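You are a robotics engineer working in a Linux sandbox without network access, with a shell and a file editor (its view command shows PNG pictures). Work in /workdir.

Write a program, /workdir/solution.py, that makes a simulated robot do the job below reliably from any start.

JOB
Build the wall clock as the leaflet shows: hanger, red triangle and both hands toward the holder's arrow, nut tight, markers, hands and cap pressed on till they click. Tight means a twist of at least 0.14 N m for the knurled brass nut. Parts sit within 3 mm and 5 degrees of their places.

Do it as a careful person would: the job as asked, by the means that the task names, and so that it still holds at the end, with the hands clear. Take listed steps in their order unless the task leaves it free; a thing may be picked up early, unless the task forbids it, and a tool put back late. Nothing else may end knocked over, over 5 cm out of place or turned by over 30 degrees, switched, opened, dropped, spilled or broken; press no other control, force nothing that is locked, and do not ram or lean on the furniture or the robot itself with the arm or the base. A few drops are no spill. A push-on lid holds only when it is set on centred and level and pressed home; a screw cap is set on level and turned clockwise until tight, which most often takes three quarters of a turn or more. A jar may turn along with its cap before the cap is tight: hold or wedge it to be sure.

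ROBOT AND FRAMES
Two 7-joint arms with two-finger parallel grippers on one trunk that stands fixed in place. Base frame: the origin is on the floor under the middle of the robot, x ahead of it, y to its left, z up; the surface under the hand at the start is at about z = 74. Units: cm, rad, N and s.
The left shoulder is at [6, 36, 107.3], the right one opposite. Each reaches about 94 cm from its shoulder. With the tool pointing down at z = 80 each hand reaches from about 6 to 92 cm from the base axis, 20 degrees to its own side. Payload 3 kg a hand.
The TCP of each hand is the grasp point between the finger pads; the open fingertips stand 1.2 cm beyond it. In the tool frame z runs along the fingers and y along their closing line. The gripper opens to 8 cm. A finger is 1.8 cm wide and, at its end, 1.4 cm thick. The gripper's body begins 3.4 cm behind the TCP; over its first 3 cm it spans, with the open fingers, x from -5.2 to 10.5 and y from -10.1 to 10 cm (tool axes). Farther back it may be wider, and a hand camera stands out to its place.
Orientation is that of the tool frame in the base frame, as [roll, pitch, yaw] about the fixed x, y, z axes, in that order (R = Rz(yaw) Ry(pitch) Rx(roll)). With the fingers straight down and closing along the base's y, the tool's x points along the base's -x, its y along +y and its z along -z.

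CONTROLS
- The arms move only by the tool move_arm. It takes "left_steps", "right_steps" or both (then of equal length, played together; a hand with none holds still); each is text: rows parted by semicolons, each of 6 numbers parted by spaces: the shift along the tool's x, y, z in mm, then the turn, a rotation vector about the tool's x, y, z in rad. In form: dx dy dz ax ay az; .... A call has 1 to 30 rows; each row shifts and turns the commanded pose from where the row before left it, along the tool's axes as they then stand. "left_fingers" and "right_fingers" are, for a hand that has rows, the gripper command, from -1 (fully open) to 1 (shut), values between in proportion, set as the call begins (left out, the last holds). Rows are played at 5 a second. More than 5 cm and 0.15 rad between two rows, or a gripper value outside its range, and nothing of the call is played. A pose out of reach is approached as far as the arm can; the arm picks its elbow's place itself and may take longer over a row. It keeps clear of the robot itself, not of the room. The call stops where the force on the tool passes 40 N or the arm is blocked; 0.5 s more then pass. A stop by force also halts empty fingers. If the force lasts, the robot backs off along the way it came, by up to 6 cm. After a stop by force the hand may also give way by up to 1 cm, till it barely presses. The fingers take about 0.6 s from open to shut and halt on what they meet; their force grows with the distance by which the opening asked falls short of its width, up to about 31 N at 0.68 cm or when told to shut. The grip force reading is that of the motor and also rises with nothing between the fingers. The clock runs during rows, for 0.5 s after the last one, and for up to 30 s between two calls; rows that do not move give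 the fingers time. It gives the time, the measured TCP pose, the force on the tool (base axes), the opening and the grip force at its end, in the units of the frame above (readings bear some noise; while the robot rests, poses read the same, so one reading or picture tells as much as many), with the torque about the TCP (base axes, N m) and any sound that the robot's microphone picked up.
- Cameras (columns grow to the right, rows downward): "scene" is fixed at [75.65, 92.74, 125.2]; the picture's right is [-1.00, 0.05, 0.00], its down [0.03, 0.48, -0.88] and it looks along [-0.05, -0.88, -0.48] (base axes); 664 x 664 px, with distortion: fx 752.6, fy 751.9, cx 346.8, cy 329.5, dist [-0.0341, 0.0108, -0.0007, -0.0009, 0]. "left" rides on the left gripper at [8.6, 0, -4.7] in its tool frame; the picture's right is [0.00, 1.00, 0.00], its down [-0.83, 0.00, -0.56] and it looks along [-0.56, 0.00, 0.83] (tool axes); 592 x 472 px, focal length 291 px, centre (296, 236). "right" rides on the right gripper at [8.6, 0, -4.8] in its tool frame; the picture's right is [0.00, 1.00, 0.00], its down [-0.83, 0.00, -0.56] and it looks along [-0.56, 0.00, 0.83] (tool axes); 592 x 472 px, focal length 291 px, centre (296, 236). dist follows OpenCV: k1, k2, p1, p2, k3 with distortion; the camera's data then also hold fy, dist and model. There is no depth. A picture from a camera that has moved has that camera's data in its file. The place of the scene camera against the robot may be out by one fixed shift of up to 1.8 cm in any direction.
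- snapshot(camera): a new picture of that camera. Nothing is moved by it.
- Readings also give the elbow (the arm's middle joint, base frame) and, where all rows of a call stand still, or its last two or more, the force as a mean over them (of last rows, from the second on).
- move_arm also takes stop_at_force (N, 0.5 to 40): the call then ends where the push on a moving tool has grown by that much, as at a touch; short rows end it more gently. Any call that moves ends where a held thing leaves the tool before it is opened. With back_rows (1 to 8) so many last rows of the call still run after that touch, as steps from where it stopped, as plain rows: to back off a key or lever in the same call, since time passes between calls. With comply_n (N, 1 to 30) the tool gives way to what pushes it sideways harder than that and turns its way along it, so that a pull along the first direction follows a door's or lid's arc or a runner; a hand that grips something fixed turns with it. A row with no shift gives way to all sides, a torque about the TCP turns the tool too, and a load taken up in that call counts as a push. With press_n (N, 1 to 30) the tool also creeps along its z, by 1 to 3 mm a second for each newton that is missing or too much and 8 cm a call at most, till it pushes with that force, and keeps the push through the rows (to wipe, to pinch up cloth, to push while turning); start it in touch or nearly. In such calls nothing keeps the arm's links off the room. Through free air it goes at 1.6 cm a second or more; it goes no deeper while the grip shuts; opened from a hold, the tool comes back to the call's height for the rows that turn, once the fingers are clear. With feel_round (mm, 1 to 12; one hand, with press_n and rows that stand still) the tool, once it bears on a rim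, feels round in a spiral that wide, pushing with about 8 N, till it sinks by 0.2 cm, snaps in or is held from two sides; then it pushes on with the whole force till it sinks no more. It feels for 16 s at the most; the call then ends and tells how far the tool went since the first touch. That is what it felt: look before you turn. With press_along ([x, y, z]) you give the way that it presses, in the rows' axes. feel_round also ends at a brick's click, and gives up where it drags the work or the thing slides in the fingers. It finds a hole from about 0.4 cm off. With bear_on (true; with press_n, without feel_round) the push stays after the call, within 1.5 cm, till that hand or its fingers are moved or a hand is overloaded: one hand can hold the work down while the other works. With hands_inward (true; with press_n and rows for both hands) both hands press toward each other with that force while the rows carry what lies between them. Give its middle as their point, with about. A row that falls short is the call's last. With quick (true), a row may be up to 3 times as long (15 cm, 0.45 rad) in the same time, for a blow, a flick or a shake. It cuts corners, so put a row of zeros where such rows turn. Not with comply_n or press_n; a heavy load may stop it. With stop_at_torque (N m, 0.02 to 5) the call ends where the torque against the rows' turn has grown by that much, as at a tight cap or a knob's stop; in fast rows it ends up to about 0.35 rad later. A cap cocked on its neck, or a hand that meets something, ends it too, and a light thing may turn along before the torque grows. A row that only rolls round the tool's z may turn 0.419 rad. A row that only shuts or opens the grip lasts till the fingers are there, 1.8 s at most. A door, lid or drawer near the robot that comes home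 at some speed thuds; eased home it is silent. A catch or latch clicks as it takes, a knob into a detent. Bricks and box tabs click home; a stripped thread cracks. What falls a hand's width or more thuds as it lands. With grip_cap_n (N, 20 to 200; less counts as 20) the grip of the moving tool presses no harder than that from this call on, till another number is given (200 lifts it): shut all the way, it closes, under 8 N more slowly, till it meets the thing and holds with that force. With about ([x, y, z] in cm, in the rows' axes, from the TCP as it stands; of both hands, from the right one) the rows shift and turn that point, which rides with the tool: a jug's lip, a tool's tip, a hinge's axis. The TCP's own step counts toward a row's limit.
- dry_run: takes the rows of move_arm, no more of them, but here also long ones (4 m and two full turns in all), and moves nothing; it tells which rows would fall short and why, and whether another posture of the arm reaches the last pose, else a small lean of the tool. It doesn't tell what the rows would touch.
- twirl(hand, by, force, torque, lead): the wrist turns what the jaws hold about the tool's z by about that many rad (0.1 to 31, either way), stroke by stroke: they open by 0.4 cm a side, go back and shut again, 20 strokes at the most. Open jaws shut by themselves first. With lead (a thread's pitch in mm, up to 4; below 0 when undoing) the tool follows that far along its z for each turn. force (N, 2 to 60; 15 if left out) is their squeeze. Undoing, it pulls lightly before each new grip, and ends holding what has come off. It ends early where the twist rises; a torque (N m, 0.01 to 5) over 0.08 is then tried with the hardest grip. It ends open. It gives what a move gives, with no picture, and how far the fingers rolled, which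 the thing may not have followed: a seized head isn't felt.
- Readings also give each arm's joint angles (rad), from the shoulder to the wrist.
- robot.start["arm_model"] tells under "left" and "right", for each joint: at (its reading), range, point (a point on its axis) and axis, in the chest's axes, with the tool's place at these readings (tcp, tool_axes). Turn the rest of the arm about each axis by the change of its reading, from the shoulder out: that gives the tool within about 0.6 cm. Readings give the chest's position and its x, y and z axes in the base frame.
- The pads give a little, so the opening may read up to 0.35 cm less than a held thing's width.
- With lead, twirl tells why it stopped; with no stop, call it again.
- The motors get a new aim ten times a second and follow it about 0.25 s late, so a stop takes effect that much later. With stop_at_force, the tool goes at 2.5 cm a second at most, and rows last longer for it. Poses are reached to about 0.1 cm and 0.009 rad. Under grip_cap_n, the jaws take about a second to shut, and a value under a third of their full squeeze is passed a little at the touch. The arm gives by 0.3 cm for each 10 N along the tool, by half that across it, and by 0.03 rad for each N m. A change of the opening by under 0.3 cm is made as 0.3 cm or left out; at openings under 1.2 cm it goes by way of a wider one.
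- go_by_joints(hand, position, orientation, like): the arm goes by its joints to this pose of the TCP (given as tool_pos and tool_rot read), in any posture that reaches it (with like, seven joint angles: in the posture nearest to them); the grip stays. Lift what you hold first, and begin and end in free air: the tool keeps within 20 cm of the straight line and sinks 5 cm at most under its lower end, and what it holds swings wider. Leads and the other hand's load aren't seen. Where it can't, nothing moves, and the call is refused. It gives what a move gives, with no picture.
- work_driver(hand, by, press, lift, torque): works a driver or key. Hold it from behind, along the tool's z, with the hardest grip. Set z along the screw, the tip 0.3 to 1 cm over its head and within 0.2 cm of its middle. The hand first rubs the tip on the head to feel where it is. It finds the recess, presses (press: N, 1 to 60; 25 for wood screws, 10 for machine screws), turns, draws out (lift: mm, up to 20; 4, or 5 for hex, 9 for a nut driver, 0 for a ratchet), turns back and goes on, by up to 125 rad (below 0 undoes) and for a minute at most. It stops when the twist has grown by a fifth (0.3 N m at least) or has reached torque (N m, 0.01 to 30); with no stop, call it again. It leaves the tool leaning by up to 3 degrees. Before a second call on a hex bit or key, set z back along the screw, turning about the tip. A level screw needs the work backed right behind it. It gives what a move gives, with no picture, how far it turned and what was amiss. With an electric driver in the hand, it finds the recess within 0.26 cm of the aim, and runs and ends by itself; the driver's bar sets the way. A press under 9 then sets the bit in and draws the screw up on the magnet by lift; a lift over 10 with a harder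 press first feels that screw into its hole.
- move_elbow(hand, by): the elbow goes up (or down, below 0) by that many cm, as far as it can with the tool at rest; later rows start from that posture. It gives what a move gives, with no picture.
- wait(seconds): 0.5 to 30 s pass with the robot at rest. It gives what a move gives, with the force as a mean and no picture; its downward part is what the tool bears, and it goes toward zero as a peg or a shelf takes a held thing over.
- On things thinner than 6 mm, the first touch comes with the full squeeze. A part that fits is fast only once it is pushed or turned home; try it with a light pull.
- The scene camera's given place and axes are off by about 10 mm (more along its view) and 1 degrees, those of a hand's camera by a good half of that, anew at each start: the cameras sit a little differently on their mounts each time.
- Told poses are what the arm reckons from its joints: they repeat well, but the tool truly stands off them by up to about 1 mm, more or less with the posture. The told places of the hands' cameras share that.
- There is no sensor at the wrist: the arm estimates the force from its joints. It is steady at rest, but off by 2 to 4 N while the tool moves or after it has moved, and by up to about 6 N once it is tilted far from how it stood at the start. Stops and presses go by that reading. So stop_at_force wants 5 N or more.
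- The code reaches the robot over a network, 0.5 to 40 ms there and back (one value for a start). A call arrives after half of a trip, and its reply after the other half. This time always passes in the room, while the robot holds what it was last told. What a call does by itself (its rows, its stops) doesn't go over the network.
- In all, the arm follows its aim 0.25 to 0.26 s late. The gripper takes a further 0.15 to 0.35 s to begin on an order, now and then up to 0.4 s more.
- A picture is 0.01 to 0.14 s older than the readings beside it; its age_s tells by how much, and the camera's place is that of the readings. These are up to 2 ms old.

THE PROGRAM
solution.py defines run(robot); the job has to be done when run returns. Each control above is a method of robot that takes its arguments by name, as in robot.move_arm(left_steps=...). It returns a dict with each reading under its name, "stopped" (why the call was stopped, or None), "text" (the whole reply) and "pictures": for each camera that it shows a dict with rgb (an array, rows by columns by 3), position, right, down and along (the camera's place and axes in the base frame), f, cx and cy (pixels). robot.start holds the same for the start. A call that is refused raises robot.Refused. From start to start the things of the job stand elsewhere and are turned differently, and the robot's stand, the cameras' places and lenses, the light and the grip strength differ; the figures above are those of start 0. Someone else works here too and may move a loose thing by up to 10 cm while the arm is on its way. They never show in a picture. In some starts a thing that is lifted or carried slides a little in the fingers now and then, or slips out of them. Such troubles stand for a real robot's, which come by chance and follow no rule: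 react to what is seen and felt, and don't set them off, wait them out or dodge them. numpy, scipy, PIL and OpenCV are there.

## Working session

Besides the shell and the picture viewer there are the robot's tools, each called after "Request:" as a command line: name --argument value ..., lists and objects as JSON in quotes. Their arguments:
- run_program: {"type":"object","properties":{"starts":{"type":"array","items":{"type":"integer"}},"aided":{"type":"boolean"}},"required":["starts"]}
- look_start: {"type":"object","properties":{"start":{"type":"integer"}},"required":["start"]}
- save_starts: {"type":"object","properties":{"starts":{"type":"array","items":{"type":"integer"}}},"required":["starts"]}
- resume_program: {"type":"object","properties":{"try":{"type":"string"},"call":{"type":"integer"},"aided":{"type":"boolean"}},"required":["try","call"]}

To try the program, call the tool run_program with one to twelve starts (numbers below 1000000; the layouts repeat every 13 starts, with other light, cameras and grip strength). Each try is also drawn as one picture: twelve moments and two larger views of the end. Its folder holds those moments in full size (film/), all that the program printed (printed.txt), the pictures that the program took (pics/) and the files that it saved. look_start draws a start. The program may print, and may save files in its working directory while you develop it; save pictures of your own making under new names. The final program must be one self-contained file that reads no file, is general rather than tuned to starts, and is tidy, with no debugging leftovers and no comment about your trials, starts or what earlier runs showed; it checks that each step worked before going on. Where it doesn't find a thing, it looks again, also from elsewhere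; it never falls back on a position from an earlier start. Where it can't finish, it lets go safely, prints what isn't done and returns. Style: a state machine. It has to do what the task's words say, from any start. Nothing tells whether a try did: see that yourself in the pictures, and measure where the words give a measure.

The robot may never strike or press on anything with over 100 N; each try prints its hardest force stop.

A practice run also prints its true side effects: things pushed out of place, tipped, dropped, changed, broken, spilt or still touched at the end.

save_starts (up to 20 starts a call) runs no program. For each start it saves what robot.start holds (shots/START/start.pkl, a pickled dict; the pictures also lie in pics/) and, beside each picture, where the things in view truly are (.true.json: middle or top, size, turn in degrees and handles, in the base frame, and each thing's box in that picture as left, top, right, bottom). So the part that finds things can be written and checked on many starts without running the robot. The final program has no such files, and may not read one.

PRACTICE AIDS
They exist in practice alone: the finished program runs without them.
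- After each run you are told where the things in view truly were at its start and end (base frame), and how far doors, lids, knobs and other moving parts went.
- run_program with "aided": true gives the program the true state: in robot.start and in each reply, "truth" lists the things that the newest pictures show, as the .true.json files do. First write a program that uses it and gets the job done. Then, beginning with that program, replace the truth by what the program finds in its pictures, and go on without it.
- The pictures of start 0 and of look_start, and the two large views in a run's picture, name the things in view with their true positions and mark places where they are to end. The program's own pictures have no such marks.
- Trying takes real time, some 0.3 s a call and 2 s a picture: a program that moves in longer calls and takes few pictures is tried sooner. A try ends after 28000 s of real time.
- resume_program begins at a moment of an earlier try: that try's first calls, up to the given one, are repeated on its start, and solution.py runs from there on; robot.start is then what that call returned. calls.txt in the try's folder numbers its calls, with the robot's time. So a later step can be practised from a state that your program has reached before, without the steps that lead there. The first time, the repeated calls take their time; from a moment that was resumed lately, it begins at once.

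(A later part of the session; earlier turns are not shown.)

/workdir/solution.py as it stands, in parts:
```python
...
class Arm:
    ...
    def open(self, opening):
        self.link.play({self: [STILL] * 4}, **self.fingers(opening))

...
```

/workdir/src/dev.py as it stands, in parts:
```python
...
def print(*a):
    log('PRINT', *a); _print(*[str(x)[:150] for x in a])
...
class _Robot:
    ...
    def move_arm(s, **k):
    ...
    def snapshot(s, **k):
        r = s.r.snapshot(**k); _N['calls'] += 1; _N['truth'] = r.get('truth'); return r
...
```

View /workdir/tmp/a.png

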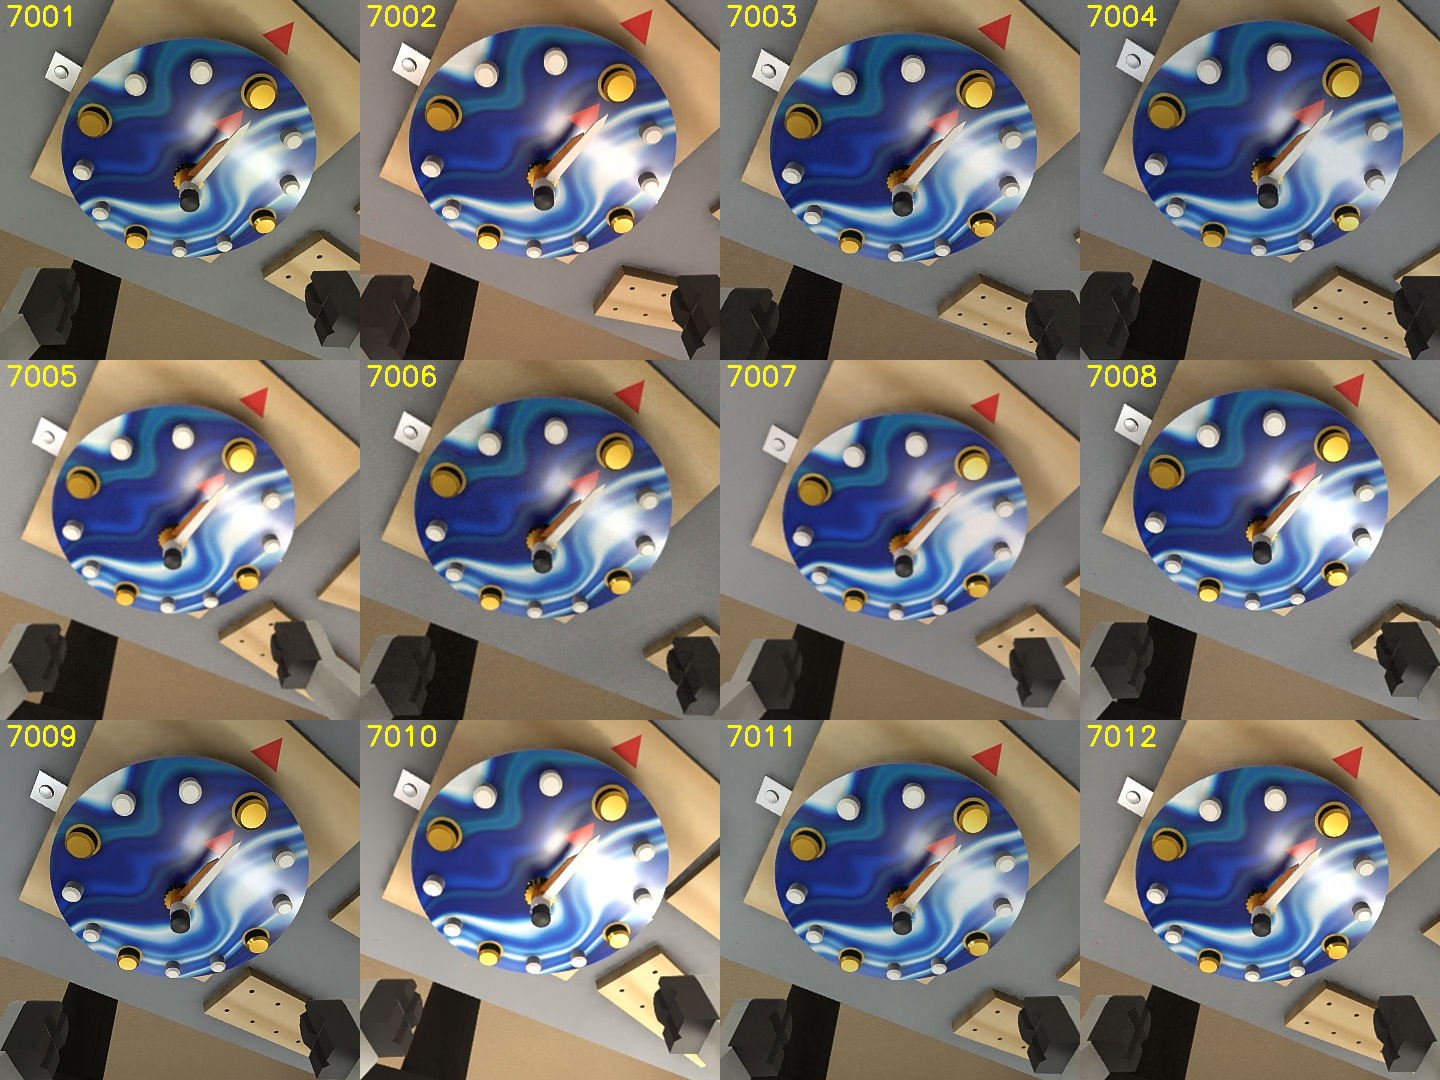

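```bash
cd /workdir && cat tmp/probe_nut5.py; echo ------; cat tmp/probe_nut4.py | head -60; echo; sed -n 200,520p runs/103_start7011/calls.txt | awk '{printf "%s:%s:%s ", $1,$2,substr($4,1,2)}'; sed -n 645,665p src/p8*; grep -n "def twist" -A8 src/p6*
```

```text
import numpy as np
def run(robot):
    Z = "0 0 0 0 0 0"
    def twist(a, n=1, rest=2, **k): return robot.move_arm(left_steps="; ".join([f"0 0 0 0 0 {a}"] * n + [Z] * rest), **k)
    def tz(n, s=0.5): return np.array([robot.wait(seconds=s)["left_wrist_torque"][2] for _ in range(n)])
    def shut(f=32): return robot.move_arm(left_steps="; ".join([Z] * 8), left_fingers=1.0, grip_cap_n=f)
    def opn(): return robot.move_arm(left_steps="; ".join([Z] * 4), left_fingers=0.2)
    def rel():
        T = {t["name"].split()[-1]: t["yaw"] for t in robot.snapshot(camera="left")["truth"]}
        return T["nut"] - T["dial"]
    def sample(angle):
        r = twist(angle / 5, 5, rest=0)
        a = tz(2); opn(); b = robot.wait(seconds=2)["left_wrist_torque"][2]
        return np.r_[r["left_wrist_torque"][2], a] - b, r["left_opening"]
    print("left as", rel())
    twist(-0.2); shut(200); twist(-0.15, 12); opn()
    for ahead in (0, 0.45, 0.35, 0.2, 0.1, 0.08):
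        twist(-0.01, 1); shut(200); twist(0.01 + ahead / 4 - 0.0075, 4); opn()
        S = []
        for k in range(4):
            if k: shut(200); twist(-0.15, 4); opn()
            grip = shut(32)["left_grasp_force"]; s, op = sample(0.6); S.append(s)
        y = rel(); shut(200); twist(-0.15, 4); opn()
        print("grip", grip, "rel", y, "op", op, np.round(np.mean(S, 0), 3), np.round(np.std(S, 0), 3))
    robot.move_arm(left_steps="; ".join(["0 0 -15 0 0 0"] * 6))
------
import numpy as np
def run(robot):
    Z = "0 0 0 0 0 0"
    def twist(a, n=1, rest=2, **k): return robot.move_arm(left_steps="; ".join([f"0 0 0 0 0 {a}"] * n + [Z] * rest), **k)
    def tz(n, s=0.5): return np.array([robot.wait(seconds=s)["left_wrist_torque"][2] for _ in range(n)])
    def shut(f=32): return robot.move_arm(left_steps="; ".join([Z] * 8), left_fingers=1.0, grip_cap_n=f)
    def opn(): return robot.move_arm(left_steps="; ".join([Z] * 4), left_fingers=0.2)
    def rel():
        T = {t["name"].split()[-1]: t["yaw"] for t in robot.snapshot(camera="left")["truth"]}
        return T["nut"] - T["dial"]
    def sample(angle):
        r = twist(angle / 5, 5, rest=0)
        a = tz(2); opn(); b = robot.wait(seconds=2)["left_wrist_torque"][2]
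        return np.r_[r["left_wrist_torque"][2], a] - b, r["left_opening"]
    twist(-0.2)
    S = []
    for k in range(10):
        twist(-0.3, 2); S.append(sample(0.6)[0])
    print("open", np.round(np.mean(S, 0), 3), np.round(np.std(S, 0), 3))
    shut(200); twist(-0.15, 10); opn()
    for ahead in (0, 0.35, 0.2, 0.15, 0.1, 0.1):
        twist(-0.01, 1); shut(200); twist(0.01 + ahead / 4 - 0.0075, 4); opn()
        S = []
        for k in range(8):
            if k: shut(200); twist(-0.15, 4); opn()
            shut(32); s, op = sample(0.6); S.append(s)
        y = rel(); shut(200); twist(-0.15, 4); opn()
        print("rel", y, "op", op, np.round(np.mean(S, 0), 3), np.round(np.std(S, 0), 3))
    robot.move_arm(left_steps="; ".join(["0 0 -15 0 0 0"] * 6))

200:357.5:mo 201:357.5:sn 202:357.7:sn 203:359.2:mo 204:359.3:sn 205:359.5:sn 206:361.8:mo 207:361.8:sn 208:362.0:sn 209:364.1:mo 210:364.1:sn 211:364.2:sn 212:366.2:mo 213:366.2:sn 214:366.4:sn 215:368.9:mo 216:370.9:mo 217:376.2:mo 218:378.1:mo 219:378.1:sn 220:384.6:mo 221:384.7:dr 222:389.4:mo 223:389.4:sn 224:391.0:mo 225:391.0:sn 226:392.8:mo 227:395.3:mo 228:396.6:mo 229:396.6:dr 230:401.9:mo 231:402.0:sn 232:403.4:mo 233:403.4:sn 234:404.6:mo 235:410.6:mo 236:412.3:mo 237:413.8:mo 238:413.8:sn 239:416.0:dr 240:419.6:mo 241:419.6:sn 242:421.5:mo 243:425.3:mo 244:425.3:sn 245:427.4:go 246:428.9:mo 247:428.9:sn 248:432.7:mo 249:432.8:sn 250:436.1:mo 251:436.1:sn 252:438.3:dr 253:440.6:mo 254:440.7:sn 255:442.0:mo 256:442.0:sn 257:443.8:mo 258:445.3:mo 259:447.8:mo 260:449.1:mo 261:449.2:dr 262:455.5:mo 263:455.5:sn 264:456.9:mo 265:456.9:sn 266:458.1:mo 267:464.1:mo 268:471.7:mo 269:473.2:mo 270:474.7:mo 271:474.7:sn 272:480.6:mo 273:485.1:mo 274:485.1:sn 275:487.9:mo 276:490.8:mo 277:494.7:mo 278:496.4:mo 279:499.6:mo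 280:500.5:mo 281:503.4:mo 282:507.3:mo 283:509.1:mo 284:512.2:mo 285:513.1:mo 286:515.8:mo 287:519.7:mo 288:521.5:mo 289:524.6:mo 290:525.5:mo 291:528.2:mo 292:532.9:mo 293:535.4:mo 294:538.5:mo 295:539.4:mo 296:542.3:mo 297:546.2:mo 298:548.0:mo 299:551.1:mo 300:552.0:mo 301:554.9:mo 302:558.9:mo 303:560.6:mo 304:563.7:mo 305:564.6:mo 306:567.5:mo 307:571.5:mo 308:573.2:mo 309:574.7:mo 310:576.4:mo 311:576.4:sn 312:583.8:mo 313:586.2:mo 314:586.2:sn 315:587.3:mo 316:590.0:mo 317:595.5:mo 318:595.5:sn 319:596.6:mo 320:599.6:mo 321:599.6:sn 322:599.9:sn 323:601.2:mo 324:603.4:mo 325:604.5:mo 326:606.6:mo 327:606.6:sn 328:606.9:sn 329:609.0:mo 330:614.4:mo 331:616.3:mo 332:616.3:sn 333:620.3:mo 334:620.3:sn 335:623.1:mo 336:625.8:mo 337:626.9:mo 338:628.1:mo 339:629.2:mo 340:630.3:mo 341:631.4:mo 342:632.5:mo 343:633.7:mo 344:634.8:mo 345:635.9:mo 346:637.0:mo 347:638.1:mo 348:639.2:mo 349:640.4:mo 350:641.5:mo 351:642.6:mo 352:643.7:mo 353:644.9:mo 354:646.0:mo 355:647.1:mo 356:648.2:mo 357:649.3:mo 358:650.4:mo 359:651.6:mo 360:652.7:mo 361:653.8:mo 362:654.9:mo 363:656.0:mo 364:657.1:mo 365:658.3:mo 366:659.4:mo 367:660.9:mo 368:664.0:mo 369:665.0:mo 370:667.5:mo 371:668.6:mo 372:669.7:mo 373:670.8:mo 374:671.9:mo 375:673.1:mo 376:674.2:mo 377:675.3:mo 378:676.4:mo 379:677.5:mo 380:678.6:mo 381:679.8:mo 382:680.9:mo 383:682.0:mo 384:683.1:mo 385:684.2:mo 386:685.4:mo 387:686.5:mo 388:687.6:mo 389:688.7:mo 390:689.8:mo 391:691.0:mo 392:692.1:mo 393:693.2:mo 394:694.3:mo 395:695.4:mo 396:696.6:mo 397:697.7:mo 398:698.8:mo 399:699.9:mo 400:701.0:mo 401:703.2:mo 402:706.3:mo 403:707.2:mo 404:709.9:mo 405:711.0:mo 406:712.2:mo 407:713.3:mo 408:714.4:mo 409:716.1:mo 410:717.4:mo 411:718.4:mo 412:720.9:mo 413:722.0:mo 414:723.1:mo 415:724.2:mo 416:725.4:mo 417:727.3:mo 418:728.8:mo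 419:728.8:sn 420:731.0:dr 421:737.6:mo 422:740.7:mo 423:740.7:sn 424:742.2:mo 425:742.3:sn 426:744.4:mo 427:746.9:mo 428:748.2:mo 429:748.2:dr 430:753.2:mo 431:753.2:sn 432:754.6:mo 433:754.6:sn 434:755.8:mo 435:758.0:mo 436:759.0:mo 437:759.0:sn 438:760.2:mo 439:762.0:mo 440:762.9:mo 441:762.9:sn 442:764.2:mo 443:765.9:mo 444:766.8:mo 445:766.8:sn 446:768.0:mo 447:770.1:mo 448:771.9:mo 449:773.2:mo 450:773.2:sn 451:775.6:dr 452:778.4:mo 453:778.4:sn 454:779.9:mo 455:779.9:sn 456:781.8:mo 457:784.3:mo 458:785.6:mo 459:785.7:dr 460:791.0:mo 461:791.0:sn 462:792.5:mo 463:792.5:sn 464:793.7:mo 465:795.8:mo 466:797.5:mo 467:798.8:mo 468:798.9:sn 469:805.5:mo 470:805.5:dr 471:810.2:mo 472:810.2:sn 473:811.8:mo 474:811.8:sn 475:813.7:mo 476:816.0:mo 477:817.3:mo 478:817.3:dr 479:821.3:mo 480:821.3:sn 481:822.7:mo 482:822.7:sn 483:824.0:mo 484:826.3:mo 485:827.8:mo 486:829.2:mo 487:829.2:sn 488:831.6:dr 489:833.9:mo 490:833.9:sn 491:835.3:mo 492:835.3:sn 493:837.2:mo 494:839.7:mo 495:841.0:mo 496:841.0:dr 497:845.3:mo 498:845.4:sn 499:846.8:mo 500:846.8:sn 501:848.0:mo 502:850.3:mo 503:852.1:mo 504:853.4:mo 505:853.4:sn 506:859.4:mo 507:864.0:mo 508:864.0:sn 509:866.1:mo 510:869.4:mo 511:870.5:mo 512:871.6:mo 513:872.8:mo 514:873.9:mo 515:875.0:mo 516:876.1:mo 517:877.2:mo 518:879.2:mo 519:882.0:mo 520:883.1:mo         raise Trouble("the dial does not turn")

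    # -------------------------------------------------------------------------------- the nut

    def reach_for_nut(self):
        """Brings the left hand over the nut; returns its pose round it, wound fully back."""
        arm, bench = self.left.alone(), self.bench
        azimuth = arm.outward(bench.dial) + 4.8
        arm.travel(hand_pose(bench.dial[:3] + 6.5 * UP, azimuth), opening=3.2)
        if not bench.sight(arm.look()):
            raise Trouble("the dial is not on its seat")
        return hand_pose(bench.dial[:3] + (0.4 + tip_depth(0)) * UP, azimuth)

    def take_nut(self, hand, force):
        arm = self.left
        arm.twist(arm.pose[3] - hand[3], 0.41)
        arm.approach(hand, 0.6)
        arm.grip(force)
        if not 1.7 < arm.opening < 2.4:
            raise Trouble("the nut is not between the fingers")

230:    def twist(self, angle, step, **options):
231-        """Rolls the hand round its fingers; clockwise from above where they point down."""
232-        count = int(abs(angle) / step + 0.999)
233-        if abs(angle) > 0.02:
234-            self.link.play({self: [np.r_[np.zeros(5), angle / count]] * count + [STILL] * 2}, **options)
235-
236-    def grip(self, force=FULL_GRIP, opening=0.0):
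237-        self.link.play({self: [STILL] * 8}, grip_cap_n=force, **self.fingers(opening))
238-
```

```bash
cd /workdir && cat > tmp/probe_nut6.py <<'E'
import numpy as np
def run(robot):
    Z = "0 0 0 0 0 0"
    def twist(a, n=1, rest=2, **k): return robot.move_arm(left_steps="; ".join([f"0 0 0 0 0 {a}"] * n + [Z] * rest), **k)
    def tz(n, s=0.5): return np.array([robot.wait(seconds=s)["left_wrist_torque"][2] for _ in range(n)])
    def shut(f=32): return robot.move_arm(left_steps="; ".join([Z] * 8), left_fingers=1.0, grip_cap_n=f)
    def opn(): return robot.move_arm(left_steps="; ".join([Z] * 4), left_fingers=0.2)
    def rel():
        T = {t["name"].split()[-1]: t["yaw"] for t in robot.snapshot(camera="left")["truth"]}
        return T["nut"] - T["dial"]
    def sample(angle):
        r = twist(angle / 5, 5, rest=0)
        a = tz(2); y = rel(); opn(); b = robot.wait(seconds=2)["left_wrist_torque"][2]
        return np.round(np.r_[r["left_wrist_torque"][2], a] - b, 3), r["left_opening"], y
    print("left as", rel())
    twist(-0.2)
    for k in range(5):
        shut(200); twist(-0.15, 4); opn(); y0 = rel()
        grip = shut(32)["left_grasp_force"]
        print("grip", grip, "from", y0, *sample(0.6 + 0.05 * (k > 1)))
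    robot.move_arm(left_steps="; ".join(["0 0 -15 0 0 0"] * 6))
E
cp tmp/probe_nut6.py solution.py
```

```text
(no output)
```

Request:
resume_program --try "103_start7011" --call 417 --aided true

```text
start 7011: the program ran to its end; ended at 813 s after 58 calls; force stops 0; side effects: none; picture: runs/104_start7011/film.png
truly, at the start (base frame, cm): clock movement middle [84.4, 42.8, 77.4], turned -38.0 degrees; red rubber spacer middle [80.0, -9.6, 75.8], turned -80.0 degrees; blue resin dial middle [64.9, 35.5, 80.5], turned -94.0 degrees; steel washer middle [81.1, -15.5, 75.7], turned -80.0 degrees; knurled brass nut middle [82.2, -21.4, 75.2], turned -80.0 degrees; large gold marker middle [59.4, -5.5, 75.6], turned -86.0 degrees; large gold marker middle [59.6, -9.7, 75.6], turned -86.0 degrees; large gold marker middle [63.8, -5.3, 75.6], turned -86.0 degrees; large gold marker middle [64.0, -9.5, 75.6], turned -86.0 degrees; small white marker middle [59.9, -13.9, 75.6], turned -86.0 degrees; small white marker middle [60.1, -18.1, 75.6], turned -86.0 degrees; small white marker middle [60.4, -22.3, 75.6], turned -86.0 degrees; small white marker middle [60.7, -26.5, 75.6], turned -86.0 degrees; small white marker middle [64.3, -13.7, 75.6], turned -86.0 degrees; small white marker middle [64.5, -17.8, 75.6], turned -86.0 degrees; small white marker middle [64.8, -22.0, 75.6], turned -86.0 degrees
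truly, at the end (base frame, cm): clock movement middle [74.2, 15.0, 78.3], turned -92.0 degrees; blue resin dial middle [72.9, 15.0, 77.8], turned -93.0 degrees; steel washer middle [72.9, 15.0, 78.4], turned -55.0 degrees; knurled brass nut middle [73.0, 15.0, 78.9], turned -55.0 degrees; large gold marker middle [59.4, -5.5, 75.6], turned -86.0 degrees; large gold marker middle [59.6, -9.7, 75.6], turned -86.0 degrees; large gold marker middle [63.8, -5.3, 75.6], turned -86.0 degrees; large gold marker middle [64.0, -9.5, 75.6], turned -86.0 degrees; small white marker middle [59.9, -13.9, 75.6], turned -86.0 degrees; small white marker middle [60.1, -18.1, 75.6], turned -86.0 degrees; small white marker middle [60.4, -22.3, 75.6], turned -86.0 degrees; small white marker middle [60.7, -26.5, 75.6], turned -86.0 degrees; small white marker middle [64.3, -13.7, 75.6], turned -86.0 degrees; small white marker middle [64.5, -17.8, 75.6], turned -86.0 degrees; small white marker middle [64.8, -22.0, 75.6], turned -86.0 degrees; small white marker middle [65.1, -26.2, 75.6], turned -86.0 degrees
left as 42.0
grip 31.0 from 68.0 [0.29 0.13 0.13] 1.96 41.0
grip 29.1 from 67.0 [0.22 0.05 0.  ] 1.98 43.0
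grip 31.6 from 67.0 [0.41 0.21 0.19] 1.98 40.0
grip 31.2 from 65.0 [0.3  0.13 0.17] 1.98 38.0
grip 31.8 from 61.0 [0.38 0.19 0.21] 1.99 38.0
```

```bash
cd /workdir && cp final_102.py solution.py && md5sum solution.py
```

```text
df05f5f3d6a88af980ff5782a3e5e3b9  solution.py
```

```bash
cd /workdir && md5sum solution.py final_102.py runs/103_start7012/solution.py && python -c "import ast;ast.parse(open('solution.py').read())" && awk 'length>120' solution.py | wc -l; grep -n "open(\|pickle\|truth\|imwrite" solution.py | grep -v "arm.open(\|self.open(\|def open(" ; for f in $(grep -l "rel " runs/*/printed.txt); do echo "== $f"; head -9 $f | cut -c1-140; done
```

```text
df05f5f3d6a88af980ff5782a3e5e3b9  solution.py
df05f5f3d6a88af980ff5782a3e5e3b9  final_102.py
df05f5f3d6a88af980ff5782a3e5e3b9  runs/103_start7012/solution.py
0
== runs/088_start3001/printed.txt
left as 7.0
-0.5 rel 28.0 op 1.94 F 24.7 end 0.12 [0.05 0.04 0.01 0.03 0.04] zero 0.10
-0.3 rel 19.0 op 1.94 F 25.5 end 0.19 [0.15 0.07 0.08 0.07 0.06] zero 0.13
-0.2 rel 14.0 op 1.96 F 25.4 end 0.23 [0.14 0.11 0.08 0.08 0.07] zero -0.10
-0.1 rel 10.0 op 1.98 F 24.7 end 0.22 [0.12 0.1  0.07 0.08 0.07] zero 0.10
-0.05 rel 9.0 op 1.98 F 24.5 end 0.21 [0.16 0.08 0.13 0.08 0.16] zero 0.05
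0.0 rel 8.0 op 2.02 F 24.6 end 0.24 [0.12 0.08 0.07 0.12 0.11] zero 0.21
0.05 rel 9.0 op 2.04 F 24.9 end 0.20 [0.16 0.08 0.11 0.11 0.08] zero 0.07
0.1 rel 8.0 op 2.06 F 25.4 end 0.14 [0.1  0.08 0.15 0.09 0.12] zero 0.08
== runs/089_start3001/printed.txt
open [ 0.008 -0.003  0.006] [0.015 0.014 0.014]
rel 33.0 op 1.94 [0.13  0.084 0.064] [0.042 0.038 0.028]
rel 15.0 op 1.94 [0.19  0.124 0.097] [0.032 0.047 0.033]
rel 8.0 op 2.0 [0.222 0.141 0.095] [0.024 0.04  0.034]
rel 7.0 op 2.06 [0.13  0.068 0.06 ] [0.03  0.032 0.048]
rel 8.0 op 2.08 [0.091 0.042 0.045] [0.02  0.022 0.048]
rel 8.0 op 2.06 [0.049 0.029 0.024] [0.034 0.033 0.027]
== runs/090_start55/printed.txt
left as -9.0
grip 20.8 rel 33.0 op 1.95 [0.053 0.042 0.043] [0.026 0.04  0.029]
grip 21.0 rel 9.0 op 1.95 [0.122 0.073 0.06 ] [0.029 0.013 0.014]
grip 21.3 rel -7.0 op 1.99 [0.195 0.108 0.072] [0.067 0.055 0.048]
grip 20.8 rel -6.0 op 2.07 [0.1   0.055 0.042] [0.047 0.05  0.086]
grip 21.3 rel -8.0 op 2.11 [0.088 0.075 0.065] [0.068 0.083 0.057]
grip 21.5 rel -6.0 op 2.07 [0.035 0.008 0.018] [0.054 0.055 0.037]
```

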